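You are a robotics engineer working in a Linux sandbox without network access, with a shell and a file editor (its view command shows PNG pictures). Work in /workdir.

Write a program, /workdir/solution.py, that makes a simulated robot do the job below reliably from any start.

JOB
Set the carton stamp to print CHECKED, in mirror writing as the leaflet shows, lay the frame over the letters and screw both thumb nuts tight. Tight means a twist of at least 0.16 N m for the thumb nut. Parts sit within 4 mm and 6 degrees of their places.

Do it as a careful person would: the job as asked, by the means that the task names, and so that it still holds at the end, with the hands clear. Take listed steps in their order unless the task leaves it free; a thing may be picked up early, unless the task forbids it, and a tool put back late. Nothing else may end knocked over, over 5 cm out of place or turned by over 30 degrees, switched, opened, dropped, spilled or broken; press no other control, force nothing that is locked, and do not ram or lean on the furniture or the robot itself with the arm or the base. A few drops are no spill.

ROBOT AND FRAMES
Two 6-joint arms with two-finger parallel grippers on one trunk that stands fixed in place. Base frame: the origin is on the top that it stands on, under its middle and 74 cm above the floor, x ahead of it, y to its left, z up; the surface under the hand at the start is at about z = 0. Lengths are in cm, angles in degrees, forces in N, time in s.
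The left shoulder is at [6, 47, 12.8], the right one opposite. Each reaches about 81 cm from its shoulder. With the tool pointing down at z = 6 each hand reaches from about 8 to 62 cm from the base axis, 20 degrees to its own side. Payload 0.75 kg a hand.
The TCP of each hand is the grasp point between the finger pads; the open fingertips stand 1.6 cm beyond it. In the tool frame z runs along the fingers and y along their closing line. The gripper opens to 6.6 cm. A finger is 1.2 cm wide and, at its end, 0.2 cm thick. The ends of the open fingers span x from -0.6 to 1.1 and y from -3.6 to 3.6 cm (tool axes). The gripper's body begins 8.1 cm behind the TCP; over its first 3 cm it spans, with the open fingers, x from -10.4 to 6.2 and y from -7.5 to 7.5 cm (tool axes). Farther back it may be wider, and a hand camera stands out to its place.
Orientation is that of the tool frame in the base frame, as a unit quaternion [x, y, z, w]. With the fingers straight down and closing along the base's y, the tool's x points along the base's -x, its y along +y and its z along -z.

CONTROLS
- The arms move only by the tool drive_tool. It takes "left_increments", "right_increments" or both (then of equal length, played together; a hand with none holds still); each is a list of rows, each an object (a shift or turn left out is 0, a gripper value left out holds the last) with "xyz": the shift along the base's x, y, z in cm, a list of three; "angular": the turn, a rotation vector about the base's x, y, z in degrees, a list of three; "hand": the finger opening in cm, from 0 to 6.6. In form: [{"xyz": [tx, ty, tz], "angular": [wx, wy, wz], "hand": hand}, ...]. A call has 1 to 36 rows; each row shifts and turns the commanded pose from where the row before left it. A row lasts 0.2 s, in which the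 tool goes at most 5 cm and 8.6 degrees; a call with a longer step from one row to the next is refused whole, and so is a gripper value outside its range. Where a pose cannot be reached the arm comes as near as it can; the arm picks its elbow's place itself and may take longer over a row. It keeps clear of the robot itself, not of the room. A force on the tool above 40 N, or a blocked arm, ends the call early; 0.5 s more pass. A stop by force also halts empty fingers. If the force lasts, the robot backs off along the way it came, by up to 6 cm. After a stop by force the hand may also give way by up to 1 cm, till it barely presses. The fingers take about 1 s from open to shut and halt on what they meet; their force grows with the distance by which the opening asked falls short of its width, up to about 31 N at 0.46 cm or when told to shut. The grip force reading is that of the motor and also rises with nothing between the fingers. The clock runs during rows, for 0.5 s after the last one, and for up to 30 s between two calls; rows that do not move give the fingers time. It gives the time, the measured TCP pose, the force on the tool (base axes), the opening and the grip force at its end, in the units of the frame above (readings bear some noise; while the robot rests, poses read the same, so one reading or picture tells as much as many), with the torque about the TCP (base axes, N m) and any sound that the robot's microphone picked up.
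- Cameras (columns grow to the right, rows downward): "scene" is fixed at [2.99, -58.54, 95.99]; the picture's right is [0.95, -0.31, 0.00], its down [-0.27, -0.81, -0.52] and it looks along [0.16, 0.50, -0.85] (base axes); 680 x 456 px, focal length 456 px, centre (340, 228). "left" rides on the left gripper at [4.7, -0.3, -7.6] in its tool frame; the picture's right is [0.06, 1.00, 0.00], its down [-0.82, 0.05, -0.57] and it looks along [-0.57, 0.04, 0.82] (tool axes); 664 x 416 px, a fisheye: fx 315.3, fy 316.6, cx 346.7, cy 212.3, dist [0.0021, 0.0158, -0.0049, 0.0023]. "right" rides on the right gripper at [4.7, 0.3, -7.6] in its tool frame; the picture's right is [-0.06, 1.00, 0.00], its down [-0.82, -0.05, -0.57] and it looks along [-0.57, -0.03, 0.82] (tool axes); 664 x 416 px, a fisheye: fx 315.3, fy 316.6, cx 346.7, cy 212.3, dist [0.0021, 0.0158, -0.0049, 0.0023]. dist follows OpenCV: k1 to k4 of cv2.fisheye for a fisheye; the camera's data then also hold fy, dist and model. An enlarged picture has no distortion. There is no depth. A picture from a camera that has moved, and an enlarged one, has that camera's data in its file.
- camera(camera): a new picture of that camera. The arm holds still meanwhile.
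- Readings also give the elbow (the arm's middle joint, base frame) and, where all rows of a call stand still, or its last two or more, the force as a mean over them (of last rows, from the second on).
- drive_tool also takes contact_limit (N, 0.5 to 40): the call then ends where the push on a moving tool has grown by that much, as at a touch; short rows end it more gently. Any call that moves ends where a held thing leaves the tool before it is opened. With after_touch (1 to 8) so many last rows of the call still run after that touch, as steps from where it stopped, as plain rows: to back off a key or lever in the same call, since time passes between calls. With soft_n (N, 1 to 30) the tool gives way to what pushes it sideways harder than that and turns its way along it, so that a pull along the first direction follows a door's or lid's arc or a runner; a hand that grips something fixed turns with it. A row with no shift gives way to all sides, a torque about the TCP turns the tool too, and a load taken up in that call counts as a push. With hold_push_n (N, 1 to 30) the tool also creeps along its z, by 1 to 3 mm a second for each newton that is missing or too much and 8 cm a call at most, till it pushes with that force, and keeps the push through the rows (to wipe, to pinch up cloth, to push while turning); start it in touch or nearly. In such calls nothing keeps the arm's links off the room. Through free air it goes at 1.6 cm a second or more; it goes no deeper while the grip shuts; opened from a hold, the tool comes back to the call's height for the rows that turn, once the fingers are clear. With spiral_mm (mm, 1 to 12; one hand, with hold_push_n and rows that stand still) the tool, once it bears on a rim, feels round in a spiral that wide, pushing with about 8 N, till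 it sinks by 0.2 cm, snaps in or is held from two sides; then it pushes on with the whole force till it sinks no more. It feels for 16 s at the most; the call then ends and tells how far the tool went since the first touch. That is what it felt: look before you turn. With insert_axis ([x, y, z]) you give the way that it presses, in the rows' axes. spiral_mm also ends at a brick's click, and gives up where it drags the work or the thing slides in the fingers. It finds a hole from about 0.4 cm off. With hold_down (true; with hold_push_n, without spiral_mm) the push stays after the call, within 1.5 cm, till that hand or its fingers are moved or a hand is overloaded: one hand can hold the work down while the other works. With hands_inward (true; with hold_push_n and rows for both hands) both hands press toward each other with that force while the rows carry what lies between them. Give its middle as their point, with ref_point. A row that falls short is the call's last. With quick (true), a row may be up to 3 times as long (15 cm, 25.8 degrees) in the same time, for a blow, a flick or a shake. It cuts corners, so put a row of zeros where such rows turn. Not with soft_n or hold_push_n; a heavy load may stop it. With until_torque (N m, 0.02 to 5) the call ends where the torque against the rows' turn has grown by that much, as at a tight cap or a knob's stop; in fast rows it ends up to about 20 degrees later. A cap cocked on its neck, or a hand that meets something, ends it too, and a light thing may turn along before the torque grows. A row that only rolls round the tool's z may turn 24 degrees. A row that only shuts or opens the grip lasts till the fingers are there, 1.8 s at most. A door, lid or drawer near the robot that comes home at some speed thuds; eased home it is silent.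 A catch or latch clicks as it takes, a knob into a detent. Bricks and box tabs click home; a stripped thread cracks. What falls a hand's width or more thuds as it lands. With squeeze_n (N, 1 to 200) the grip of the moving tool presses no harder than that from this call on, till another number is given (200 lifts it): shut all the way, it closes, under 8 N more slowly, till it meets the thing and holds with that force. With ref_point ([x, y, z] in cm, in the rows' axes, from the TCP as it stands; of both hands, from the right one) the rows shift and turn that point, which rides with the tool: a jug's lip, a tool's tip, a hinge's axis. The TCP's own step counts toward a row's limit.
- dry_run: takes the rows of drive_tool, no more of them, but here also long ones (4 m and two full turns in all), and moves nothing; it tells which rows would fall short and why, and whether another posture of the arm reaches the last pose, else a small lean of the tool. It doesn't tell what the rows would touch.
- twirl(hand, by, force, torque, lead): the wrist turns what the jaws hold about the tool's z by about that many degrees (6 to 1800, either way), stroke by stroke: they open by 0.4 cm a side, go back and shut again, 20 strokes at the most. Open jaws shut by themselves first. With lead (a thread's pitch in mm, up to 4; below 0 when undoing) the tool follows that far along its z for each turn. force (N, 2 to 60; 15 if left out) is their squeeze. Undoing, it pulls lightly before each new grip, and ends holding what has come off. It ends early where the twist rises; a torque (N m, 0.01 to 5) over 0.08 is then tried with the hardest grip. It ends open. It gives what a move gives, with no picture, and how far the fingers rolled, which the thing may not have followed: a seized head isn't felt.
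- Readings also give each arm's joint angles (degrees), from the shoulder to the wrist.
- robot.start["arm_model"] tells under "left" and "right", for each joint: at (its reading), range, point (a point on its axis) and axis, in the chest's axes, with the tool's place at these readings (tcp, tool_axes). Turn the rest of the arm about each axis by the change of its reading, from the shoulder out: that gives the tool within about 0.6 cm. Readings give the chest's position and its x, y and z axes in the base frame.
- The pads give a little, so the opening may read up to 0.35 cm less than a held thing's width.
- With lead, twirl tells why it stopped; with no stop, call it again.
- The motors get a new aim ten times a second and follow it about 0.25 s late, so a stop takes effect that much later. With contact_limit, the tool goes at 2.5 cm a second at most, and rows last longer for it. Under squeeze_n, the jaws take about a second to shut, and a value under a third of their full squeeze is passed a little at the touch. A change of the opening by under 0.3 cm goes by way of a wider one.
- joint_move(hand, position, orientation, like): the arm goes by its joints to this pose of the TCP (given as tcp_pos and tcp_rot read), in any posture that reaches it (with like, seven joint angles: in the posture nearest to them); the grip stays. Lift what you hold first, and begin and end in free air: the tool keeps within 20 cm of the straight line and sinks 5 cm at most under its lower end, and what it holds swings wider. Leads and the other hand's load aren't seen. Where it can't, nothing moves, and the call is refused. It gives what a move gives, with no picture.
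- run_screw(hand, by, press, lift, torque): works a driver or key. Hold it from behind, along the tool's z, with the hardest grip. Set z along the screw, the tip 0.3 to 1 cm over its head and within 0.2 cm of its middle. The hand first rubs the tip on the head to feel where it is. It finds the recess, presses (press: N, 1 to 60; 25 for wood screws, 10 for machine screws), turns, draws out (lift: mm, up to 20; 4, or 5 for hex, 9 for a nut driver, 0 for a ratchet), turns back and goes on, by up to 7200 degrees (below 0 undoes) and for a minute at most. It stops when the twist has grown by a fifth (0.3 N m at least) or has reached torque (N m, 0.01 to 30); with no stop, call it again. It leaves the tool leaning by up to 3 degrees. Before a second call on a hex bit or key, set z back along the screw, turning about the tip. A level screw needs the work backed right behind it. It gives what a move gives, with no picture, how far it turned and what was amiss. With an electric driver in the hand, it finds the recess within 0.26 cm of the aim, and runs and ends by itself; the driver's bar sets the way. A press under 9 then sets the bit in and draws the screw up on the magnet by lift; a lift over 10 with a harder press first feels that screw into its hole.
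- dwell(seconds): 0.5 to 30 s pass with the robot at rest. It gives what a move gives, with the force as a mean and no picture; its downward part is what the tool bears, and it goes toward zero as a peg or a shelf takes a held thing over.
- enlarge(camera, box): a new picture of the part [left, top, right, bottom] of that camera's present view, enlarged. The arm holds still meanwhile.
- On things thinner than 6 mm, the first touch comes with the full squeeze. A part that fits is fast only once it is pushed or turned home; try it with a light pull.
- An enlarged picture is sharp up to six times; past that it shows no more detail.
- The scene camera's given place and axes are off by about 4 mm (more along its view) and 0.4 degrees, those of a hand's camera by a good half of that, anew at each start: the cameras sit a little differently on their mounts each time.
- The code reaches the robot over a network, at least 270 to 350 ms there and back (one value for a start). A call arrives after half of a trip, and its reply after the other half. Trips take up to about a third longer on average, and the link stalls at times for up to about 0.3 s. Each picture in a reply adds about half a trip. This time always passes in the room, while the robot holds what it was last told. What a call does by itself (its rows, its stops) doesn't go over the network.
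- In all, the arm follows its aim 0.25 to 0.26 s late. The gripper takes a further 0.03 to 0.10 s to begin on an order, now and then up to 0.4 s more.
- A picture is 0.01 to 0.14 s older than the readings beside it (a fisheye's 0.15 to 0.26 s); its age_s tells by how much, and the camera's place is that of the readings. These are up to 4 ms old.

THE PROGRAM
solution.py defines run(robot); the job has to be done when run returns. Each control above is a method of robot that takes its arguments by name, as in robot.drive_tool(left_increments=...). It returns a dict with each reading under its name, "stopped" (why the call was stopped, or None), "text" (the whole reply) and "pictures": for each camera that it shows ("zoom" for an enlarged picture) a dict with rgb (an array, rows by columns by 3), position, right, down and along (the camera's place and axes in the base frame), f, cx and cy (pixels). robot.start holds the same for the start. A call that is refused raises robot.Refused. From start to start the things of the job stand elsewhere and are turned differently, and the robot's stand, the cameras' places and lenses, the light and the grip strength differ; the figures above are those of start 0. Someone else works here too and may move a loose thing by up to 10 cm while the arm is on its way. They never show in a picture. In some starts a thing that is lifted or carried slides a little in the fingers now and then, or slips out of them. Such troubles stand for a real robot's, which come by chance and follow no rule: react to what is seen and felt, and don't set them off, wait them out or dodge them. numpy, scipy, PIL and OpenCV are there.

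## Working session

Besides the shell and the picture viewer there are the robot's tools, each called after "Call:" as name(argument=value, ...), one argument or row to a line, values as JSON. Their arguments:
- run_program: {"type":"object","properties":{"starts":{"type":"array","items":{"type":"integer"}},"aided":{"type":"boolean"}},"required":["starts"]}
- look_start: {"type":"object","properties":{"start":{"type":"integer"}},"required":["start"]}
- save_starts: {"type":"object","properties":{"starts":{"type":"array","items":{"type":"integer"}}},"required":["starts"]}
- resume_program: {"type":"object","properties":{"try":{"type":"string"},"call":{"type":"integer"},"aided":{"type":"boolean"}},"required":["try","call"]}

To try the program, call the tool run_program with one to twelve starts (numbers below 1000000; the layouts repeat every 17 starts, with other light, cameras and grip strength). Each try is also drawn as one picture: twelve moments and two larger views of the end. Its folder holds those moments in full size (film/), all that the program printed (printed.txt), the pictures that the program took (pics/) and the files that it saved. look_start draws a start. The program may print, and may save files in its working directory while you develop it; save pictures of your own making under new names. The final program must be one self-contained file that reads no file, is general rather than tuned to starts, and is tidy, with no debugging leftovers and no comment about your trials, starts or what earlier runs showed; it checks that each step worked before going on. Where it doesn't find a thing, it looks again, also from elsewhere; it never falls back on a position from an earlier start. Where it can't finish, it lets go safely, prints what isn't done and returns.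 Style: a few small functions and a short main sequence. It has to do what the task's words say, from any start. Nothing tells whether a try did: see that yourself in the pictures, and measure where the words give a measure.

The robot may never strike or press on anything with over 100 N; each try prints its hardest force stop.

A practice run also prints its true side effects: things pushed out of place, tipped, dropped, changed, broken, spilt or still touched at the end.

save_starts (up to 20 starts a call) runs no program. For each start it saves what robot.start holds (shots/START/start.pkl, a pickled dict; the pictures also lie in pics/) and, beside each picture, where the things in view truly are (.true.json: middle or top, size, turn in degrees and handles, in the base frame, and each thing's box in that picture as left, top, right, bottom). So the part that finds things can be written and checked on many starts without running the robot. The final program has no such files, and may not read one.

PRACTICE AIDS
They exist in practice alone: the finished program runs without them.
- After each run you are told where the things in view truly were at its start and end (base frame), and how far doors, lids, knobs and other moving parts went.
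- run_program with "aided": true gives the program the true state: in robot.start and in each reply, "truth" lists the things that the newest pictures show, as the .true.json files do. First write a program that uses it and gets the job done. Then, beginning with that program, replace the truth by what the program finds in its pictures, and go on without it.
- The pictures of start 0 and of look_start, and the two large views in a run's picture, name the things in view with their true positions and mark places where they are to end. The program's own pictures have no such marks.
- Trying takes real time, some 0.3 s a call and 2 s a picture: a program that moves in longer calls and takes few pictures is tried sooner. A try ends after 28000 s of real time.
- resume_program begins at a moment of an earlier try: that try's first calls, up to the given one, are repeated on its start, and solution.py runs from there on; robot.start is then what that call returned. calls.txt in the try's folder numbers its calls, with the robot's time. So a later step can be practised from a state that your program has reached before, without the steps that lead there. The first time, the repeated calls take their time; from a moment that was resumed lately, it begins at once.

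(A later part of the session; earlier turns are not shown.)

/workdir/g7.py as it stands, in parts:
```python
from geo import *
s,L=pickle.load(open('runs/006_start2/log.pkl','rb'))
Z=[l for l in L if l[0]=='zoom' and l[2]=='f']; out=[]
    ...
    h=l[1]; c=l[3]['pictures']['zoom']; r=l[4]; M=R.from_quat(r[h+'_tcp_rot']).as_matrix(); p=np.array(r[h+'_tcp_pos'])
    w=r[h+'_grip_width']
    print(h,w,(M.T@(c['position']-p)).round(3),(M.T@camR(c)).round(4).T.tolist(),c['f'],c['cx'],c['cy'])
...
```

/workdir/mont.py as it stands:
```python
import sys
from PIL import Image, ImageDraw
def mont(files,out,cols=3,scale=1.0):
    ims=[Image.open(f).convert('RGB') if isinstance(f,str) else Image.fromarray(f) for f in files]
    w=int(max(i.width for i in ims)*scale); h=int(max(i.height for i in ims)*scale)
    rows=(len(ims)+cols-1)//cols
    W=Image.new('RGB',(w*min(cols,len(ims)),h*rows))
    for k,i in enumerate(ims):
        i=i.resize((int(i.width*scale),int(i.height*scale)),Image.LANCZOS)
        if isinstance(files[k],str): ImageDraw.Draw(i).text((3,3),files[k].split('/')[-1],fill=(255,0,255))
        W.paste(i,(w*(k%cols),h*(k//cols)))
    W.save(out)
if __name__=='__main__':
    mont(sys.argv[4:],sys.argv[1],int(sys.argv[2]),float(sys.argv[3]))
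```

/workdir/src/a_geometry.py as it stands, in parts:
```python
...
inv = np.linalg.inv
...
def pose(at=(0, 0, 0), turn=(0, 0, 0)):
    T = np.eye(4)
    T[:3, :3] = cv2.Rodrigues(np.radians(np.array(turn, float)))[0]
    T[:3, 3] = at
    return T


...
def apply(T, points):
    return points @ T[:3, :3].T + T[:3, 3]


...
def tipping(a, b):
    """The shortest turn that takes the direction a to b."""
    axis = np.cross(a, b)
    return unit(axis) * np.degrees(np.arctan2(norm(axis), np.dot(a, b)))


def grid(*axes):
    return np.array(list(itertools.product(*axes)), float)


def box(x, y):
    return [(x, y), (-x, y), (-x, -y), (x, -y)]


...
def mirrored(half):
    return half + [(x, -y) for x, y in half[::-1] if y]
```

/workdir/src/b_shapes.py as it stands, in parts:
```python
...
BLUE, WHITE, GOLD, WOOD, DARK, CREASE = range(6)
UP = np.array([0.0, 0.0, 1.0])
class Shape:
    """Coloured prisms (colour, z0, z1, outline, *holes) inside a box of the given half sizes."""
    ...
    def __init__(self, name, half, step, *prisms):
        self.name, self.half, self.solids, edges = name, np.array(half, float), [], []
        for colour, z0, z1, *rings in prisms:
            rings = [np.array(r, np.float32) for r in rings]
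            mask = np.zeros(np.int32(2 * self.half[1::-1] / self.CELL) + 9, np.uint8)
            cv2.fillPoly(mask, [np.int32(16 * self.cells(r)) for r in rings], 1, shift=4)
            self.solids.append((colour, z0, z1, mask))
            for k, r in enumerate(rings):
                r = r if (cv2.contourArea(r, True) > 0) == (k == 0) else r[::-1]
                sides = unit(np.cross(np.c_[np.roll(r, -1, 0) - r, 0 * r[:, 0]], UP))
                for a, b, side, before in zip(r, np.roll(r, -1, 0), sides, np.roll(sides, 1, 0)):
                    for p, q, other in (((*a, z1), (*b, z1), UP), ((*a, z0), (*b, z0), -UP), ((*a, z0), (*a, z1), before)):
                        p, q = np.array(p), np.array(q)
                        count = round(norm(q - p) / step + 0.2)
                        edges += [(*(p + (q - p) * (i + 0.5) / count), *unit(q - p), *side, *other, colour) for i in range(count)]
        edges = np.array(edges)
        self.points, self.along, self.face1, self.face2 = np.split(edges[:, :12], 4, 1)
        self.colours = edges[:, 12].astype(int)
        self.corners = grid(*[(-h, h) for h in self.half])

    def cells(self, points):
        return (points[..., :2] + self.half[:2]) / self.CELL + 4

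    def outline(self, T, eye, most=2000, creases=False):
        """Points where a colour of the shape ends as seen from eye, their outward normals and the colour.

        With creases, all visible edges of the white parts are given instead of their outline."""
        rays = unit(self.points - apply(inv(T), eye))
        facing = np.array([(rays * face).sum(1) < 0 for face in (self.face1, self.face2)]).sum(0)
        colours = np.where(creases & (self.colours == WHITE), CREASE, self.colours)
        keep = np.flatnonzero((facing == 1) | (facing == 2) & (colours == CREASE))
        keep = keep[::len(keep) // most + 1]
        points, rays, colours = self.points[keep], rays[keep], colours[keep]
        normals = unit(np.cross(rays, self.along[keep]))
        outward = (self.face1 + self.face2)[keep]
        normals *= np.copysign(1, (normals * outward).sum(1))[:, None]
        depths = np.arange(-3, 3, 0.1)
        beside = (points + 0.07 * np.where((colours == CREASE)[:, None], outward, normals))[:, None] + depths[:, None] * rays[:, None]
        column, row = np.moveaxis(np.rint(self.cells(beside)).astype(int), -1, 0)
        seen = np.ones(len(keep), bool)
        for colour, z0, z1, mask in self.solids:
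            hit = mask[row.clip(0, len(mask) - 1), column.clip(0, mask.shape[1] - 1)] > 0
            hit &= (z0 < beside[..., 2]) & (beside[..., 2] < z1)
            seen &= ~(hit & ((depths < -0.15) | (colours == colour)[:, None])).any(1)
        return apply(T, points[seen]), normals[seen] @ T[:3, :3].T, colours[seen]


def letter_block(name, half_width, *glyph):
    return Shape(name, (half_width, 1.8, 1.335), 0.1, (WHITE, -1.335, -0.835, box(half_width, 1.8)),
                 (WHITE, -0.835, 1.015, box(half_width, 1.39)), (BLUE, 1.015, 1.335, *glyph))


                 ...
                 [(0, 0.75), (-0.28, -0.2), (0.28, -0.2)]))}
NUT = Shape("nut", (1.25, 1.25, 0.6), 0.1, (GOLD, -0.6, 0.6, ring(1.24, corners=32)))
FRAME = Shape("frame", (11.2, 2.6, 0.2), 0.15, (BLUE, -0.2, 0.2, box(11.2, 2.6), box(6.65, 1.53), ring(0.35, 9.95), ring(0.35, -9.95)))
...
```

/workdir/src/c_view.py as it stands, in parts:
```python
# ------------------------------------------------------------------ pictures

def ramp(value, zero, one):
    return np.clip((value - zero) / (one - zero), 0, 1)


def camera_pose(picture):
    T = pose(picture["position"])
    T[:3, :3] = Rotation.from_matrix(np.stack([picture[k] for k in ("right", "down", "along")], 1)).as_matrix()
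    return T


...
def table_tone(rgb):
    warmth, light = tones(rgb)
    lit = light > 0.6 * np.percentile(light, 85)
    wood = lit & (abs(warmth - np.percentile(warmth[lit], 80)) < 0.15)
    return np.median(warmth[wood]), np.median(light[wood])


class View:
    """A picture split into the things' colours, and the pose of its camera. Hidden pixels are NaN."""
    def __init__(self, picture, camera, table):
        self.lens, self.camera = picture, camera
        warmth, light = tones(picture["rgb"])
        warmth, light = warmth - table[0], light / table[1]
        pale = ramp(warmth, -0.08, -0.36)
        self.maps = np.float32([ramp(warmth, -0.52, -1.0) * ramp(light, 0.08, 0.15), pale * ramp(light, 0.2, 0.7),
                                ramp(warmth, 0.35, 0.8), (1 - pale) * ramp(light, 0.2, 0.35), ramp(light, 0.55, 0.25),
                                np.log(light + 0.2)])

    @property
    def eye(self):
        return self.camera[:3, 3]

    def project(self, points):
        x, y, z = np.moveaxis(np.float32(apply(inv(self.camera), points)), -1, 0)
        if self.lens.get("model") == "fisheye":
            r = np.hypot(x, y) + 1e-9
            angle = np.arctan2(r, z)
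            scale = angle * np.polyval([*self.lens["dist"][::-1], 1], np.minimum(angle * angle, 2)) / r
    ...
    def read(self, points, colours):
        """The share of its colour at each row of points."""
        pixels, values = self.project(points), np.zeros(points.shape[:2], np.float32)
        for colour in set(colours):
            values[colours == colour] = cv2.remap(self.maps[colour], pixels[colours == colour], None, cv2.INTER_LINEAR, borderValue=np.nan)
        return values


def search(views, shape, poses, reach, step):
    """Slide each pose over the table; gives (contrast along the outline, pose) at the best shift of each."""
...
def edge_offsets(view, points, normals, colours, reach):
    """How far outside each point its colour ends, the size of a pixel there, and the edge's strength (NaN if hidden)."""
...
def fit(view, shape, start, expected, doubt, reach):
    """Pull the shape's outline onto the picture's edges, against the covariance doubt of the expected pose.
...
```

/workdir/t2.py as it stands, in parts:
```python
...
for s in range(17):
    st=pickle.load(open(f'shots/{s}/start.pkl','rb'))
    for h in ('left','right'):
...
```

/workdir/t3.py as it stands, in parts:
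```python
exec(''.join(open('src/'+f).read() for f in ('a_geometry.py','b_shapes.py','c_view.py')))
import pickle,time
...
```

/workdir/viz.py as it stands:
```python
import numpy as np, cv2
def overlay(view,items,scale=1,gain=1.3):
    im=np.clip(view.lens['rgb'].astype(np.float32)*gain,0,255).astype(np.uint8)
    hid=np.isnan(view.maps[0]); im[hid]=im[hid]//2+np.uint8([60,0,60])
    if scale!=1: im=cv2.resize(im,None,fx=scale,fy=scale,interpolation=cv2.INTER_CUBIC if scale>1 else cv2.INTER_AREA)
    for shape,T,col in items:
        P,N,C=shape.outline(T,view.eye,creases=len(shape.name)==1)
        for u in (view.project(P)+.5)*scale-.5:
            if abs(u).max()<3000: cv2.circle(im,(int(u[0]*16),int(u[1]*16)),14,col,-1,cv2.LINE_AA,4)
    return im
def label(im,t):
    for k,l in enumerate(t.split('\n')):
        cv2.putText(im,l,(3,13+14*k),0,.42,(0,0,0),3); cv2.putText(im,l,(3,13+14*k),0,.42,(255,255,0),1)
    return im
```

View /workdir/v/a.png

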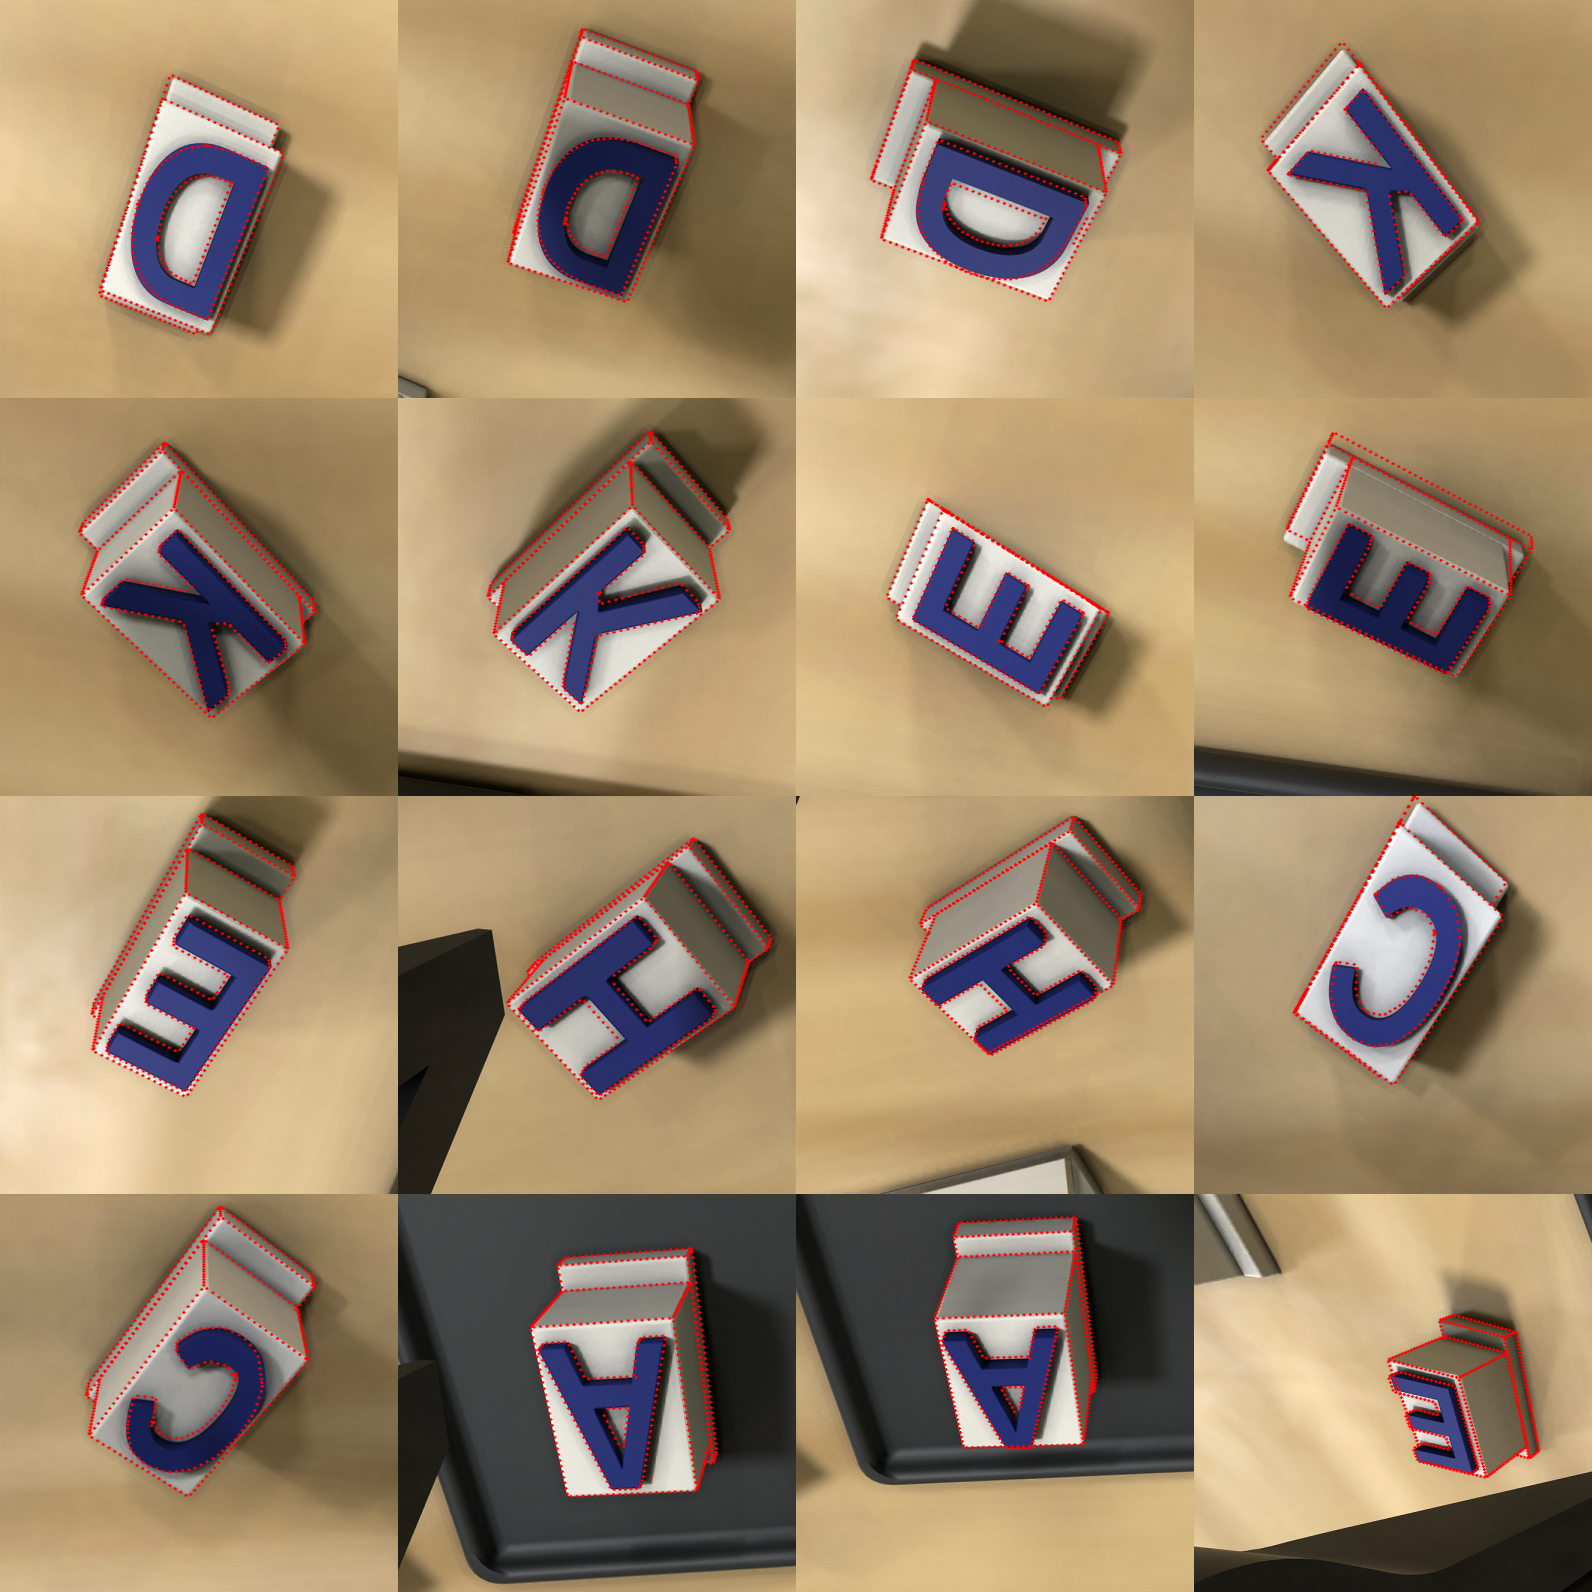

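```bash
cd /workdir && python3 - <<'E'
s=open('src/b_shapes.py').read()
old=s[s.index("        edges = np.array(edges)"):s.index("    def outline(")]
new='''        edges = np.array(edges)
        inner = edges[:, :3] + 0.08 * (edges[:, 9:12] - edges[:, 6:9])
        edges = edges[(self.colour_at(inner) != edges[:, 12]) | (edges[:, 11] == 0)]
        self.points, self.along, self.face1, self.face2 = np.split(edges[:, :12], 4, 1)
        self.colours = edges[:, 12].astype(int)
        self.corners = grid(*[(-h, h) for h in self.half])

    def cells(self, points):
        return (points[..., :2] + self.half[:2]) / self.CELL + 4

    def colour_at(self, points):
        column, row = np.moveaxis(np.rint(self.cells(points)).astype(int), -1, 0)
        found = np.full(row.shape, -1)
        for colour, z0, z1, mask in self.solids:
            inside = mask[row.clip(0, len(mask) - 1), column.clip(0, mask.shape[1] - 1)] > 0
            found[inside & (z0 < points[..., 2]) & (points[..., 2] < z1)] = colour
        return found

'''
s=s.replace(old,new)
old=s[s.index("        beside = (points + 0.07"):s.index("        return apply(T, points[seen])")]
new='''        beside = points + 0.07 * np.where((colours == CREASE)[:, None], outward, normals)
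        met = self.colour_at(beside[:, None] + depths[:, None] * rays[:, None])
        seen = ~((met == colours[:, None]) | (met >= 0) & (depths < -0.15)).any(1)
'''
s=s.replace(old,new); open('src/b_shapes.py','w').write(s)
E
cat > t4.py <<'E'
# bundle: glyph vertices + block dims from a list of (picture, tone, letter, pose)
src=''.join(open('src/'+f).read() for f in ('a_geometry.py','b_shapes.py','c_view.py'))
G={}
src=src.replace("def letter_block(name, half_width, *glyph):\n","def letter_block(name, half_width, *glyph):\n    G[name]=[half_width,[np.array(g,float) for g in glyph]]\n")
exec(src)
import pickle,sys
from viz import *; from mont import mont
data=[list(d) for f in sys.argv[1:] for d in pickle.load(open(f,'rb'))]
views=[View(p,camera_pose(p),t) for p,t,n,T in data]
Z=np.array([-0.835,1.015,1.1,1.335,1.39,1.8]) # foot top, body top, glyph base, glyph top, body half, foot half
def mk(n): 
    w,g=G[n]; return Shape(n,(w,1.8,1.4),0.1,(WHITE,-1.335,Z[0],box(w,Z[5])),(WHITE,Z[0],Z[1],box(w,Z[4])),(BLUE,Z[2],Z[3],*g))
for it in range(4):
    S={n:mk(n) for n in G}; idx={}; k=6
    for n in G:
        idx[n]=k; k+=1+2*sum(len(g) for g in G[n][1])
    K=k+6*len(data); A=[];B=[]
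    for j,(v,d) in enumerate(zip(views,data)):
        n=d[2]; T,C,ok,col=fit(v,S[n],d[3],d[3],np.diag(np.square([1,1,1,5,5,15])),.3 if it==0 else .2); d[3]=T
        P,N,c=S[n].outline(T,v.eye,creases=True); off,px,st=edge_offsets(v,P,N,c,.09)
        p=apply(inv(T),P); nl=N@T[:3,:3]; J=np.zeros((len(P),K)); J[:,k+6*j:k+6*j+6]=np.c_[N,np.radians(np.cross(P-T[:3,3],N))]
        wh=c==CREASE; near=lambda a,b: abs(a-b)<1e-3
        for q in range(4): J[:,q]=near(p[:,2],Z[q])*nl[:,2]*(wh if q<2 else ~wh)
        for q in (4,5): J[:,q]=near(abs(p[:,1]),Z[q])*np.sign(p[:,1])*nl[:,1]*wh
        J[:,idx[n]]=near(abs(p[:,0]),G[n][0])*np.sign(p[:,0])*nl[:,0]*wh
        o=idx[n]+1
        for g in G[n][1]:
            for a in range(len(g)):
                b=(a+1)%len(g); e=g[b]-g[a]; t=(p[:,:2]-g[a])@e/(e@e); on=(~wh)&(t>-1e-4)&(t<1-1e-4)&(abs((p[:,0]-g[a][0])*e[1]-(p[:,1]-g[a][1])*e[0])<1e-4)
                J[on,o+2*a:o+2*a+2]+=nl[on,:2]*(1-t[on,None]); J[on,o+2*b:o+2*b+2]+=nl[on,:2]*t[on,None]
            o+=2*len(g)
        w=np.nan_to_num(ramp(st,.08,.35))/(1+(off/.04)**2)/.02
        A.append(J*w[:,None]);B.append(off*w)
    A=np.concatenate(A);B=np.concatenate(B); pr=np.r_[np.ones(k)/.015,np.zeros(K-k)+.1]; pr[:4]=1/.05; pr[5]=1e4
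    x=np.linalg.solve(A.T@A+np.diag(pr**2),A.T@B); Z+=x[:6]
    for n in G:
        G[n][0]+=x[idx[n]]; o=idx[n]+1
        for g in G[n][1]: g+=x[o:o+2*len(g)].reshape(-1,2); o+=2*len(g)
    print(Z.round(3),{n:round(G[n][0],3) for n in G},np.std(B).round(3))
for n in G: print(n,[[tuple(map(float,q)) for q in g.round(2)] for g in G[n][1]])
if len(data)<25:
  for d in data: print(d[2],tipping(UP,d[3][:3,2]).round(1),end=' ')
mont([overlay(v,[(S[d[2]],d[3],(255,0,0))],.6) for v,d in list(zip(views,data))[:16]],'v/a.png',4,1)
E
python3 t3.py >/dev/null; python3 t4.py blk0.pkl
```

```text
[-0.83   1.057  1.143  1.365  1.388  1.8  ] {'D': np.float64(0.973), 'E': np.float64(0.818), 'K': np.float64(0.928), 'C': np.float64(0.882), 'H': np.float64(1.017), 'A': np.float64(1.06)} 0.476
[-0.825  1.073  1.159  1.374  1.389  1.8  ] {'D': np.float64(0.969), 'E': np.float64(0.819), 'K': np.float64(0.927), 'C': np.float64(0.882), 'H': np.float64(1.021), 'A': np.float64(1.062)} 0.38
[-0.823  1.079  1.163  1.375  1.389  1.8  ] {'D': np.float64(0.968), 'E': np.float64(0.819), 'K': np.float64(0.926), 'C': np.float64(0.883), 'H': np.float64(1.023), 'A': np.float64(1.062)} 0.357
[-0.822  1.08   1.163  1.374  1.39   1.8  ] {'D': np.float64(0.967), 'E': np.float64(0.82), 'K': np.float64(0.926), 'C': np.float64(0.883), 'H': np.float64(1.024), 'A': np.float64(1.062)} 0.354
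D [[(0.84, 1.14), (0.19, 1.15), (-0.16, 1.11), (-0.47, 0.95), (-0.69, 0.67), (-0.79, 0.35), (-0.82, 0.0), (-0.79, -0.35), (-0.68, -0.67), (-0.48, -0.96), (-0.17, -1.13), (0.2, -1.16), (0.83, -1.16)], [(0.45, 0.77), (0.15, 0.77), (-0.06, 0.73), (-0.26, 0.6), (-0.4, 0.33), (-0.43, 0.0), (-0.39, -0.33), (-0.28, -0.61), (-0.06, -0.75), (0.15, -0.78), (0.44, -0.77)]]
E [[(0.68, 1.16), (-0.62, 1.16), (-0.62, 0.79), (0.32, 0.78), (0.33, 0.21), (-0.55, 0.2), (-0.55, -0.17), (0.33, -0.17), (0.33, -0.77), (-0.67, -0.78), (-0.67, -1.15), (0.68, -1.15)]]
K [[(0.79, 1.14), (0.43, 1.15), (0.43, 0.11), (-0.32, 1.15), (-0.73, 1.15), (-0.02, 0.17), (-0.79, -1.15), (-0.37, -1.15), (0.21, -0.11), (0.42, -0.32), (0.43, -1.16), (0.79, -1.16)]]
C [[(-0.73, 0.54), (-0.59, 0.87), (-0.36, 1.09), (-0.05, 1.16), (0.29, 1.1), (0.58, 0.85), (0.73, 0.44), (0.76, -0.0), (0.71, -0.44), (0.57, -0.84), (0.29, -1.09), (-0.05, -1.16), (-0.36, -1.09), (-0.6, -0.85), (-0.74, -0.51), (-0.46, -0.35), (-0.31, -0.67), (-0.05, -0.8), (0.23, -0.69), (0.38, -0.37), (0.42, -0.0), (0.39, 0.39), (0.22, 0.7), (-0.04, 0.8), (-0.29, 0.68), (-0.44, 0.42)]]
H [[(0.9, 1.14), (0.46, 1.15), (0.45, 0.19), (-0.42, 0.2), (-0.43, 1.14), (-0.87, 1.14), (-0.87, -1.16), (-0.44, -1.17), (-0.43, -0.18), (0.44, -0.17), (0.46, -1.15), (0.89, -1.16)]]
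A [[(0.23, 1.15), (-0.24, 1.15), (-0.95, -1.15), (-0.55, -1.15), (-0.37, -0.57), (0.38, -0.56), (0.52, -1.16), (0.92, -1.15)], [(0.01, 0.76), (-0.29, -0.19), (0.31, -0.18)]]
D [ 2.6 -4.1  0. ] D [ 1.6 -5.2  0. ] D [ 1.7 -4.3  0. ] K [ 4.9 -1.4  0. ] K [ 4.6 -2.4  0. ] K [ 4.1 -1.7  0. ] E [ 3.  -3.9  0. ] E [ 2. -5.  0.] E [ 2.2 -4.   0. ] H [ 3.7 -4.4  0. ] H [ 2.8 -5.   0. ] C [-1.3  0.5  0. ] C [-1.3 -0.5  0. ] A [ 3.8 -4.2  0. ] A [ 3.3 -5.   0. ] E [ 3.8 -3.3  0. ] 
```

View /workdir/v/a.png

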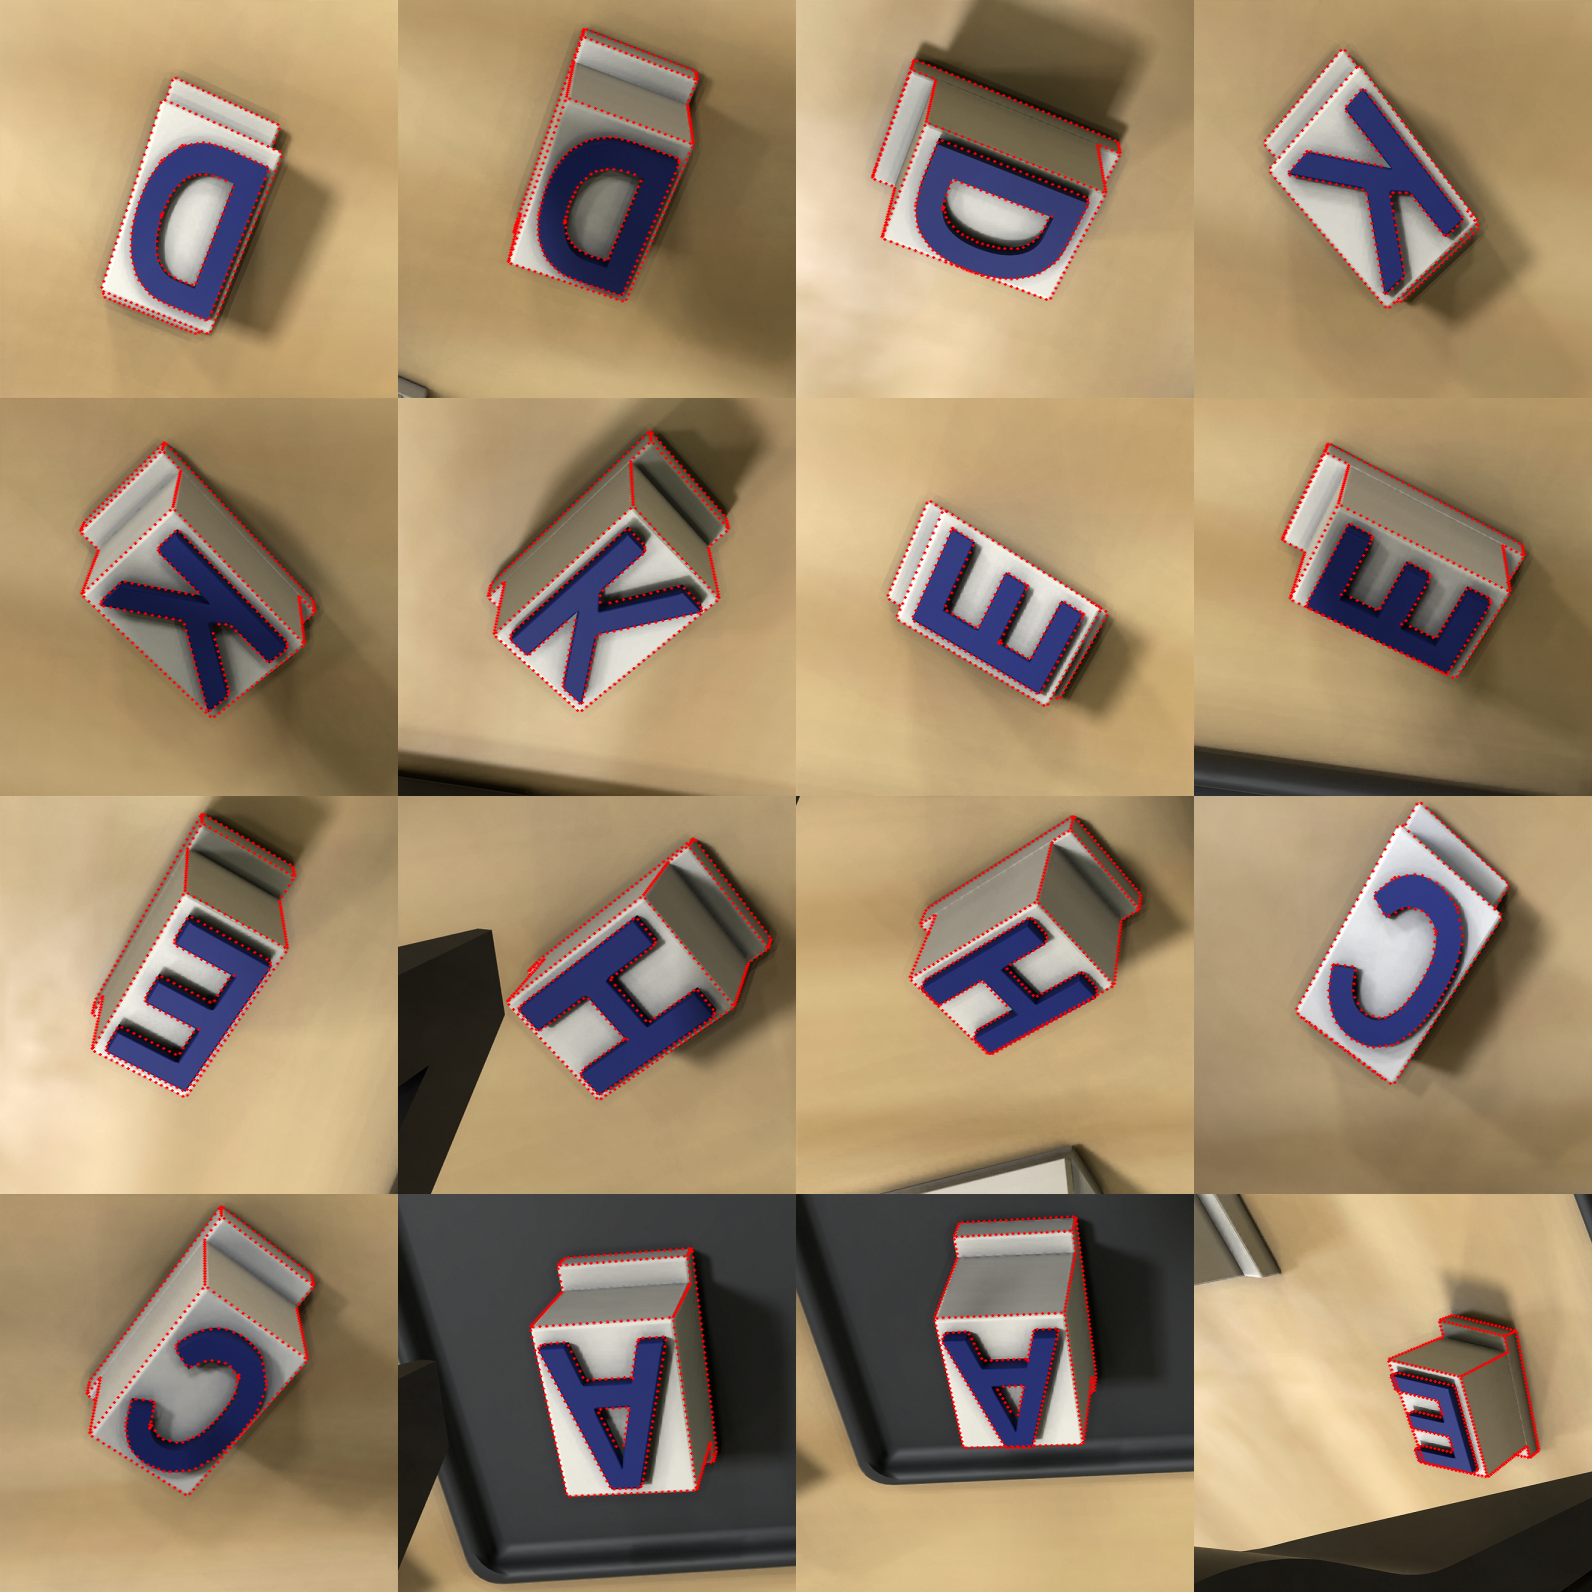

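```bash
cd /workdir && python3 - <<'E'
s=open('src/b_shapes.py').read()
old=s[s.index("def letter_block"):s.index('NUT = Shape')]
new='''def letter_block(name, half_width, *glyph):
    return Shape(name, (half_width, 1.8, 1.35), 0.1, (WHITE, -1.35, -0.84, box(half_width, 1.8)),
                 (WHITE, -0.84, 1.06, box(half_width, 1.39)), (BLUE, 1.14, 1.355, *glyph))


BLOCKS = {block.name: block for block in (
    letter_block("D", 0.975, mirrored([(0.83, 1.15), (0.2, 1.15), (-0.16, 1.12), (-0.47, 0.95), (-0.69, 0.67), (-0.79, 0.35), (-0.82, 0)]),
                 mirrored([(0.45, 0.77), (0.15, 0.77), (-0.06, 0.74), (-0.27, 0.6), (-0.4, 0.33), (-0.43, 0)])),
    letter_block("E", 0.82, [(0.68, 1.15), (-0.62, 1.15), (-0.62, 0.78), (0.33, 0.78), (0.33, 0.21), (-0.55, 0.21), (-0.55, -0.17),
                             (0.33, -0.17), (0.33, -0.78), (-0.67, -0.78), (-0.67, -1.15), (0.68, -1.15)]),
    letter_block("K", 0.93, [(0.79, 1.15), (0.43, 1.15), (0.43, 0.11), (-0.32, 1.15), (-0.73, 1.15), (-0.02, 0.17), (-0.79, -1.15),
                             (-0.37, -1.15), (0.21, -0.11), (0.43, -0.32), (0.43, -1.15), (0.79, -1.15)]),
    letter_block("C", 0.885, mirrored([(0.76, 0), (0.72, 0.44), (0.57, 0.85), (0.29, 1.1), (-0.05, 1.16), (-0.36, 1.09), (-0.6, 0.86), (-0.73, 0.52),
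                                       (-0.45, 0.39), (-0.3, 0.68), (-0.05, 0.8), (0.22, 0.7), (0.38, 0.38), (0.42, 0)])),
    letter_block("H", 1.02, mirrored([(0.88, 1.15), (0.44, 1.15), (0.44, 0.185), (-0.44, 0.185), (-0.44, 1.15), (-0.88, 1.15)])),
    letter_block("A", 1.06, [(0.23, 1.15), (-0.23, 1.15), (-0.93, -1.15), (-0.54, -1.15), (-0.37, -0.56), (0.37, -0.56), (0.54, -1.15), (0.93, -1.15)],
                 [(0, 0.76), (-0.3, -0.19), (0.3, -0.19)]))}
'''
s=s.replace(old,new)
s=s.replace("""mirrored([(0.76, 0), (0.72, 0.44), (0.57, 0.85), (0.29, 1.1), (-0.05, 1.16), (-0.36, 1.09), (-0.6, 0.86), (-0.73, 0.52),
                                       (-0.45, 0.39), (-0.3, 0.68), (-0.05, 0.8), (0.22, 0.7), (0.38, 0.38), (0.42, 0)])""","""[(-0.73, 0.54), (-0.59, 0.87), (-0.36, 1.09), (-0.05, 1.16), (0.29, 1.1), (0.58, 0.85), (0.72, 0.44), (0.76, 0),
                              (0.72, -0.44), (0.58, -0.85), (0.29, -1.1), (-0.05, -1.16), (-0.36, -1.09), (-0.6, -0.85), (-0.74, -0.51),
                              (-0.46, -0.35), (-0.31, -0.67), (-0.05, -0.8), (0.22, -0.7), (0.38, -0.38), (0.42, 0), (0.38, 0.38),
                              (0.22, 0.7), (-0.05, 0.8), (-0.29, 0.68), (-0.44, 0.42)]""")
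open('src/b_shapes.py','w').write(s)
E
cat > lib.py <<'E'
import glob
SRC=''.join(open(f).read() for f in sorted(glob.glob('/workdir/src/[a-y]_*.py')))
exec(compile(SRC,'solution','exec'))
import pickle,time,json,sys
from viz import *
from mont import mont
def tool(r,h):
    T=pose(r[h+'_tcp_pos']); T[:3,:3]=Rotation.from_quat(r[h+'_tcp_rot']).as_matrix(); return T
np.set_printoptions(precision=2,suppress=True,linewidth=170)
E
cat > t5.py <<'E'
from lib import *
# average start pictures, resampled on the tool plane z=1.0
out=[]
for h in ('left','right'):
    acc=[]
    for s in range(17):
        st=pickle.load(open(f'shots/{s}/start.pkl','rb')); p=st['pictures'][h]
        v=View(p,inv(tool(st,h))@camera_pose(p),table_tone(p['rgb']))
        X,Y=np.meshgrid(np.arange(3,-3,-.01),np.arange(-7,7,.01),indexing='ij'); P=np.stack([X,Y,0*X+1.6],-1)
        acc.append(cv2.remap(v.maps[DARK],v.project(P),None,cv2.INTER_LINEAR))
        if s<4: print(h,gap(np.eye(4),v.camera),st[h+'_grip_width'])
    im=np.uint8(255*(1-np.mean(acc,0)))[...,None].repeat(3,2); im[::100]=(255,0,0); im[:,::100]=(255,0,0); out.append(im)
mont(out,'v/a.png',1,1)
st,L=pickle.load(open('runs/006_start2/log.pkl','rb'))
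print([(i,e[0],e[1],e[2]) for i,e in enumerate(L) if e[0]!='go'])
E
python3 t5.py
```

```text
left [  4.64  -0.32  -7.5  -28.05 -26.4   83.61] 6.61
left [  4.68  -0.23  -7.5  -28.   -26.36  83.67] 6.61
left [  4.68  -0.35  -7.54 -27.98 -26.38  83.57] 6.6
left [  4.73  -0.34  -7.49 -28.09 -26.36  83.68] 6.61
right [  4.75   0.31  -7.56 -26.79 -28.51  90.28] 6.59
right [  4.72   0.23  -7.57 -26.73 -28.55  90.29] 6.58
right [  4.73   0.33  -7.55 -26.76 -28.54  90.16] 6.59
right [  4.63   0.32  -7.56 -26.8  -28.4   90.31] 6.61
[(2, 'zoom', 'scene', 'g'), (4, 'zoom', 'scene', 'g'), (6, 'zoom', 'scene', 'g'), (8, 'zoom', 'scene', 'g'), (9, 'zoom', 'scene', 's'), (13, 'zoom', 'left', 'f'), (15, 'zoom', 'right', 'f'), (17, 'zoom', 'left', 'f'), (19, 'zoom', 'right', 'f'), (21, 'zoom', 'left', 'f'), (23, 'zoom', 'right', 'f'), (25, 'zoom', 'left', 'f'), (27, 'zoom', 'right', 'f')]
```

View /workdir/v/a.png

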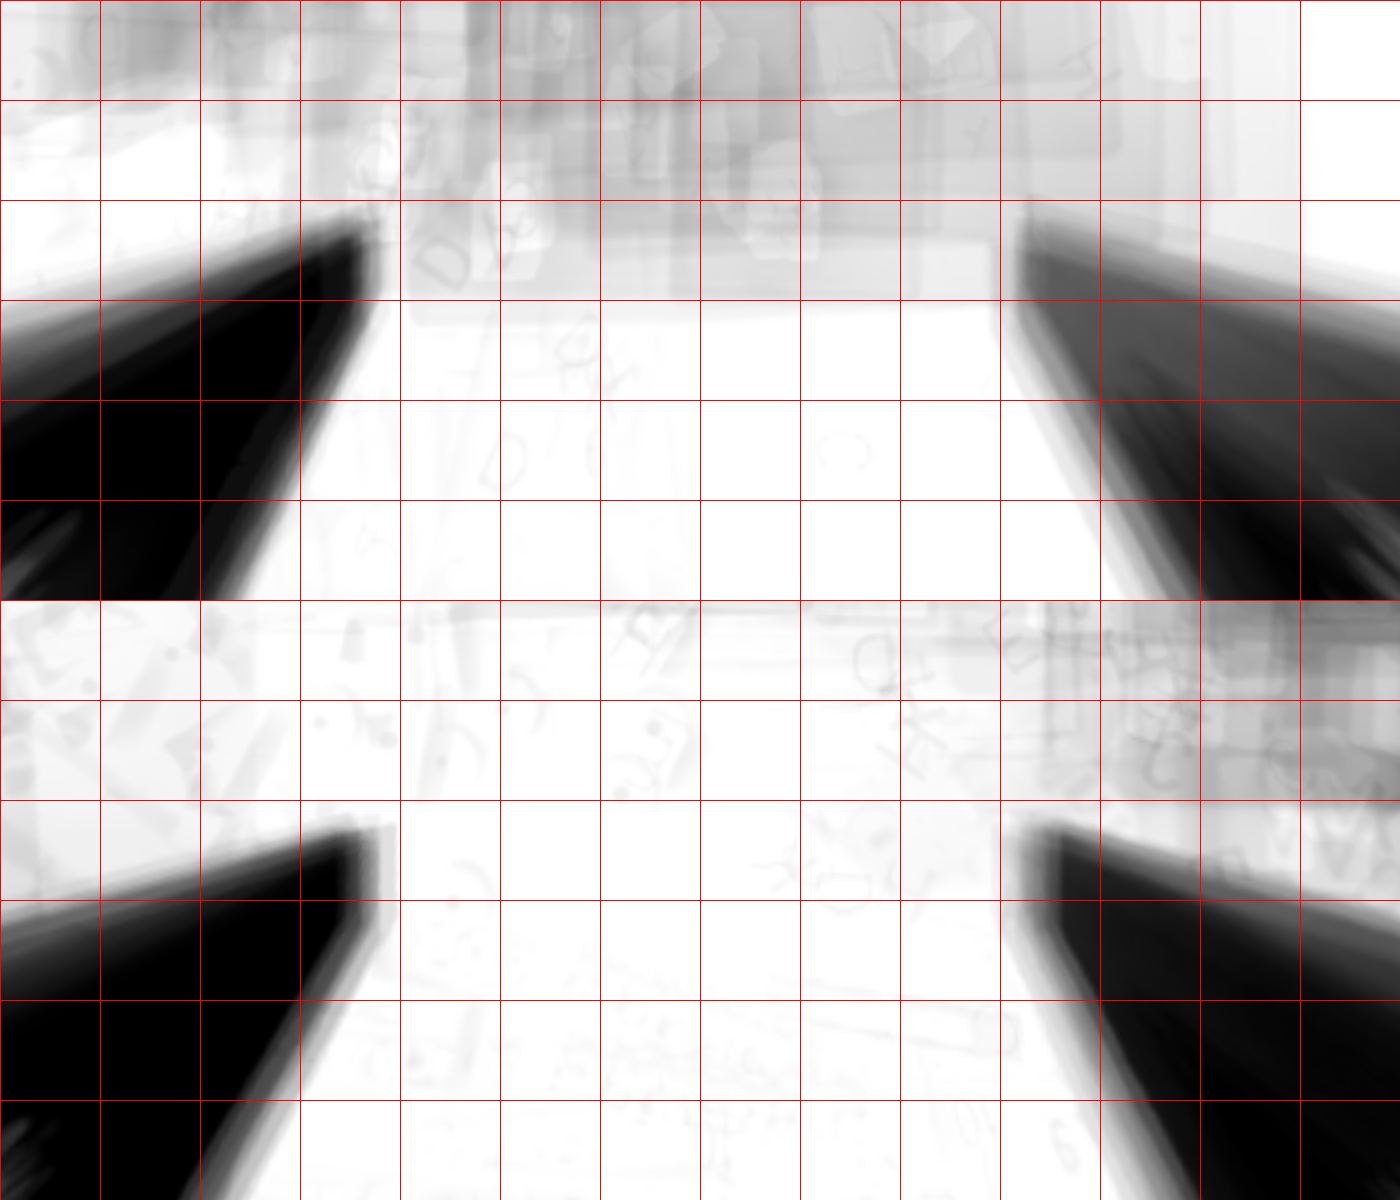

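```bash
cd /workdir && python3 - <<'E'
s=open('src/c_view.py').read()
old=s[s.index("        self.maps = np.float32(["):s.index("    @property\n    def eye")]
new='''        blue, shade = ramp(warmth, -0.52, -1.0) * ramp(light, 0.08, 0.15), -np.log(light + 0.2)
        self.maps = np.float32([blue, pale * ramp(light, 0.2, 0.7), ramp(warmth, 0.35, 0.8), (1 - pale) * ramp(light, 0.2, 0.35), shade, shade])

'''
s=s.replace(old,new); open('src/c_view.py','w').write(s)
E
cat > t6.py <<'E'
from lib import *
st,L=pickle.load(open('runs/005_start10/log.pkl','rb'))
for h in ('left','right'):
    D=np.array([gap(np.eye(4),inv(tool(e[4],h))@camera_pose(list(e[3]['pictures'].values())[0])) for e in L if e[0]!='go' and e[1]==h]); print(h,len(D),D.mean(0),D.std(0))
    D=np.array([gap(np.eye(4),inv(tool(st,h))@camera_pose(st['pictures'][h])) for st in [pickle.load(open(f'shots/{s}/start.pkl','rb')) for s in range(17)]]); print(D.mean(0),D.std(0))
tip=np.array([(0.76,3.3),(0.74,3.5),(0.15,5.5),(-1.9,4.25),(-0.17,3.3)])
for it in range(3):
  S=Shape('tips',(2,6,.1),.05,(DARK,-.02,.02,tip,tip*[1,-1]))
  S=Shape('tips',(2,6,.1),.05,(DARK,-.02,.02,tip),(DARK,-.02,.02,tip*[1,-1]))
  out=[];A=[];B=[];DD={}
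  for h in ('left','right'):
    D=[]
    for s in range(17):
        st=pickle.load(open(f'shots/{s}/start.pkl','rb')); p=st['pictures'][h]
        v=View(p,inv(tool(st,h))@camera_pose(p),table_tone(p['rgb'])); T0=pose((0,0,1.6))
        T=search([v],S,[T0],.5,.1)[0][1]
        T,C,ok,col=fit(v,S,T,T0,np.diag(np.square([.3,.3,.3,.3,.3,.3])),.3); D.append(np.r_[gap(T0,T),ok.mean()])
        out.append(overlay(v,[(S,T,(255,0,0))],1)[120:260,170:530])
        P,N,c=S.outline(T,v.eye); off,px,stg=edge_offsets(v,P,N,c,.1); q=apply(inv(T),P); q[:,1]=abs(q[:,1]); nl=N@T[:3,:3]; nl[:,1]*=np.sign(P[:,1]); J=np.zeros((len(P),10))
        for a in (0,1,3,4):
            b=(a+1)%5; e=tip[b]-tip[a]; t=(q[:,:2]-tip[a])@e/(e@e); on=(t>-1e-4)&(t<1-1e-4)&(abs((q[:,0]-tip[a][0])*e[1]-(q[:,1]-tip[a][1])*e[0])<1e-4)
            J[on,2*a:2*a+2]+=nl[on,:2]*(1-t[on,None]); J[on,2*b:2*b+2]+=nl[on,:2]*t[on,None]
        w=np.nan_to_num(ramp(stg,.08,.35))/(1+(off/.04)**2)/.02; A.append(J*w[:,None]);B.append(off*w)
    print(h,np.mean(D,0),np.std(D,0),np.min(D,0)[-1])
  A=np.concatenate(A);B=np.concatenate(B); tip=tip+np.linalg.solve(A.T@A+np.eye(10)/.01**2,A.T@B).reshape(5,2); print(tip.round(2).tolist())
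mont(out[::2],'v/a.png',4,1)
E
python3 t6.py
```

```text
left 0 nan nan
[  4.7   -0.29  -7.5  -28.07 -26.4   83.61] [0.03 0.04 0.02 0.08 0.06 0.08]
right 31 [  4.73   0.26  -7.56 -26.95 -28.48  90.14] [0.04 0.03 0.05 0.09 0.07 0.08]
[  4.69   0.29  -7.56 -26.84 -28.5   90.25] [0.05 0.04 0.01 0.07 0.08 0.06]
left [-0.   -0.08  0.17 -0.    0.01  0.02  0.6 ] [0.2  0.15 0.17 0.05 0.01 0.1  0.08] 0.41935483870967744
right [-0.   -0.02  0.03  0.01  0.01 -0.01  0.64] [0.16 0.17 0.23 0.04 0.01 0.12 0.04] 0.5709677419354838
[[0.75, 3.32], [0.74, 3.51], [0.16, 5.5], [-1.9, 4.23], [-0.21, 3.31]]
left [-0.01 -0.09  0.21  0.01  0.   -0.04  0.64] [0.23 0.15 0.21 0.04 0.01 0.12 0.06] 0.4645161290322581
right [-0.   -0.02  0.04  0.02  0.    0.02  0.65] [0.16 0.17 0.24 0.04 0.01 0.12 0.03] 0.5838709677419355
[[0.75, 3.33], [0.74, 3.51], [0.17, 5.51], [-1.91, 4.22], [-0.24, 3.32]]
left [-0.01 -0.09  0.21  0.01  0.   -0.06  0.64] [0.23 0.15 0.21 0.04 0.01 0.12 0.07] 0.4645161290322581
right [-0.01 -0.02  0.04  0.03 -0.    0.04  0.66] [0.16 0.17 0.25 0.04 0.01 0.12 0.03] 0.5870967741935483
[[0.74, 3.33], [0.74, 3.52], [0.18, 5.51], [-1.9, 4.2], [-0.25, 3.33]]/workdir/t6.py:4: RuntimeWarning: Mean of empty slice.
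  D=np.array([gap(np.eye(4),inv(tool(e[4],h))@camera_pose(list(e[3]['pictures'].values())[0])) for e in L if e[0]!='go' and e[1]==h]); print(h,len(D),D.mean(0),D.std(0))
numpy/_core/_methods.py:144: RuntimeWarning: invalid value encountered in scalar divide
  ret = ret.dtype.type(ret / rcount)
numpy/_core/_methods.py:222: RuntimeWarning: Degrees of freedom <= 0 for slice
  ret = _var(a, axis=axis, dtype=dtype, out=out, ddof=ddof,
numpy/_core/_methods.py:180: RuntimeWarning: invalid value encountered in divide
  arrmean = um.true_divide(arrmean, div, out=arrmean,
numpy/_core/_methods.py:214: RuntimeWarning: invalid value encountered in scalar divide
  ret = ret.dtype.type(ret / rcount)
```

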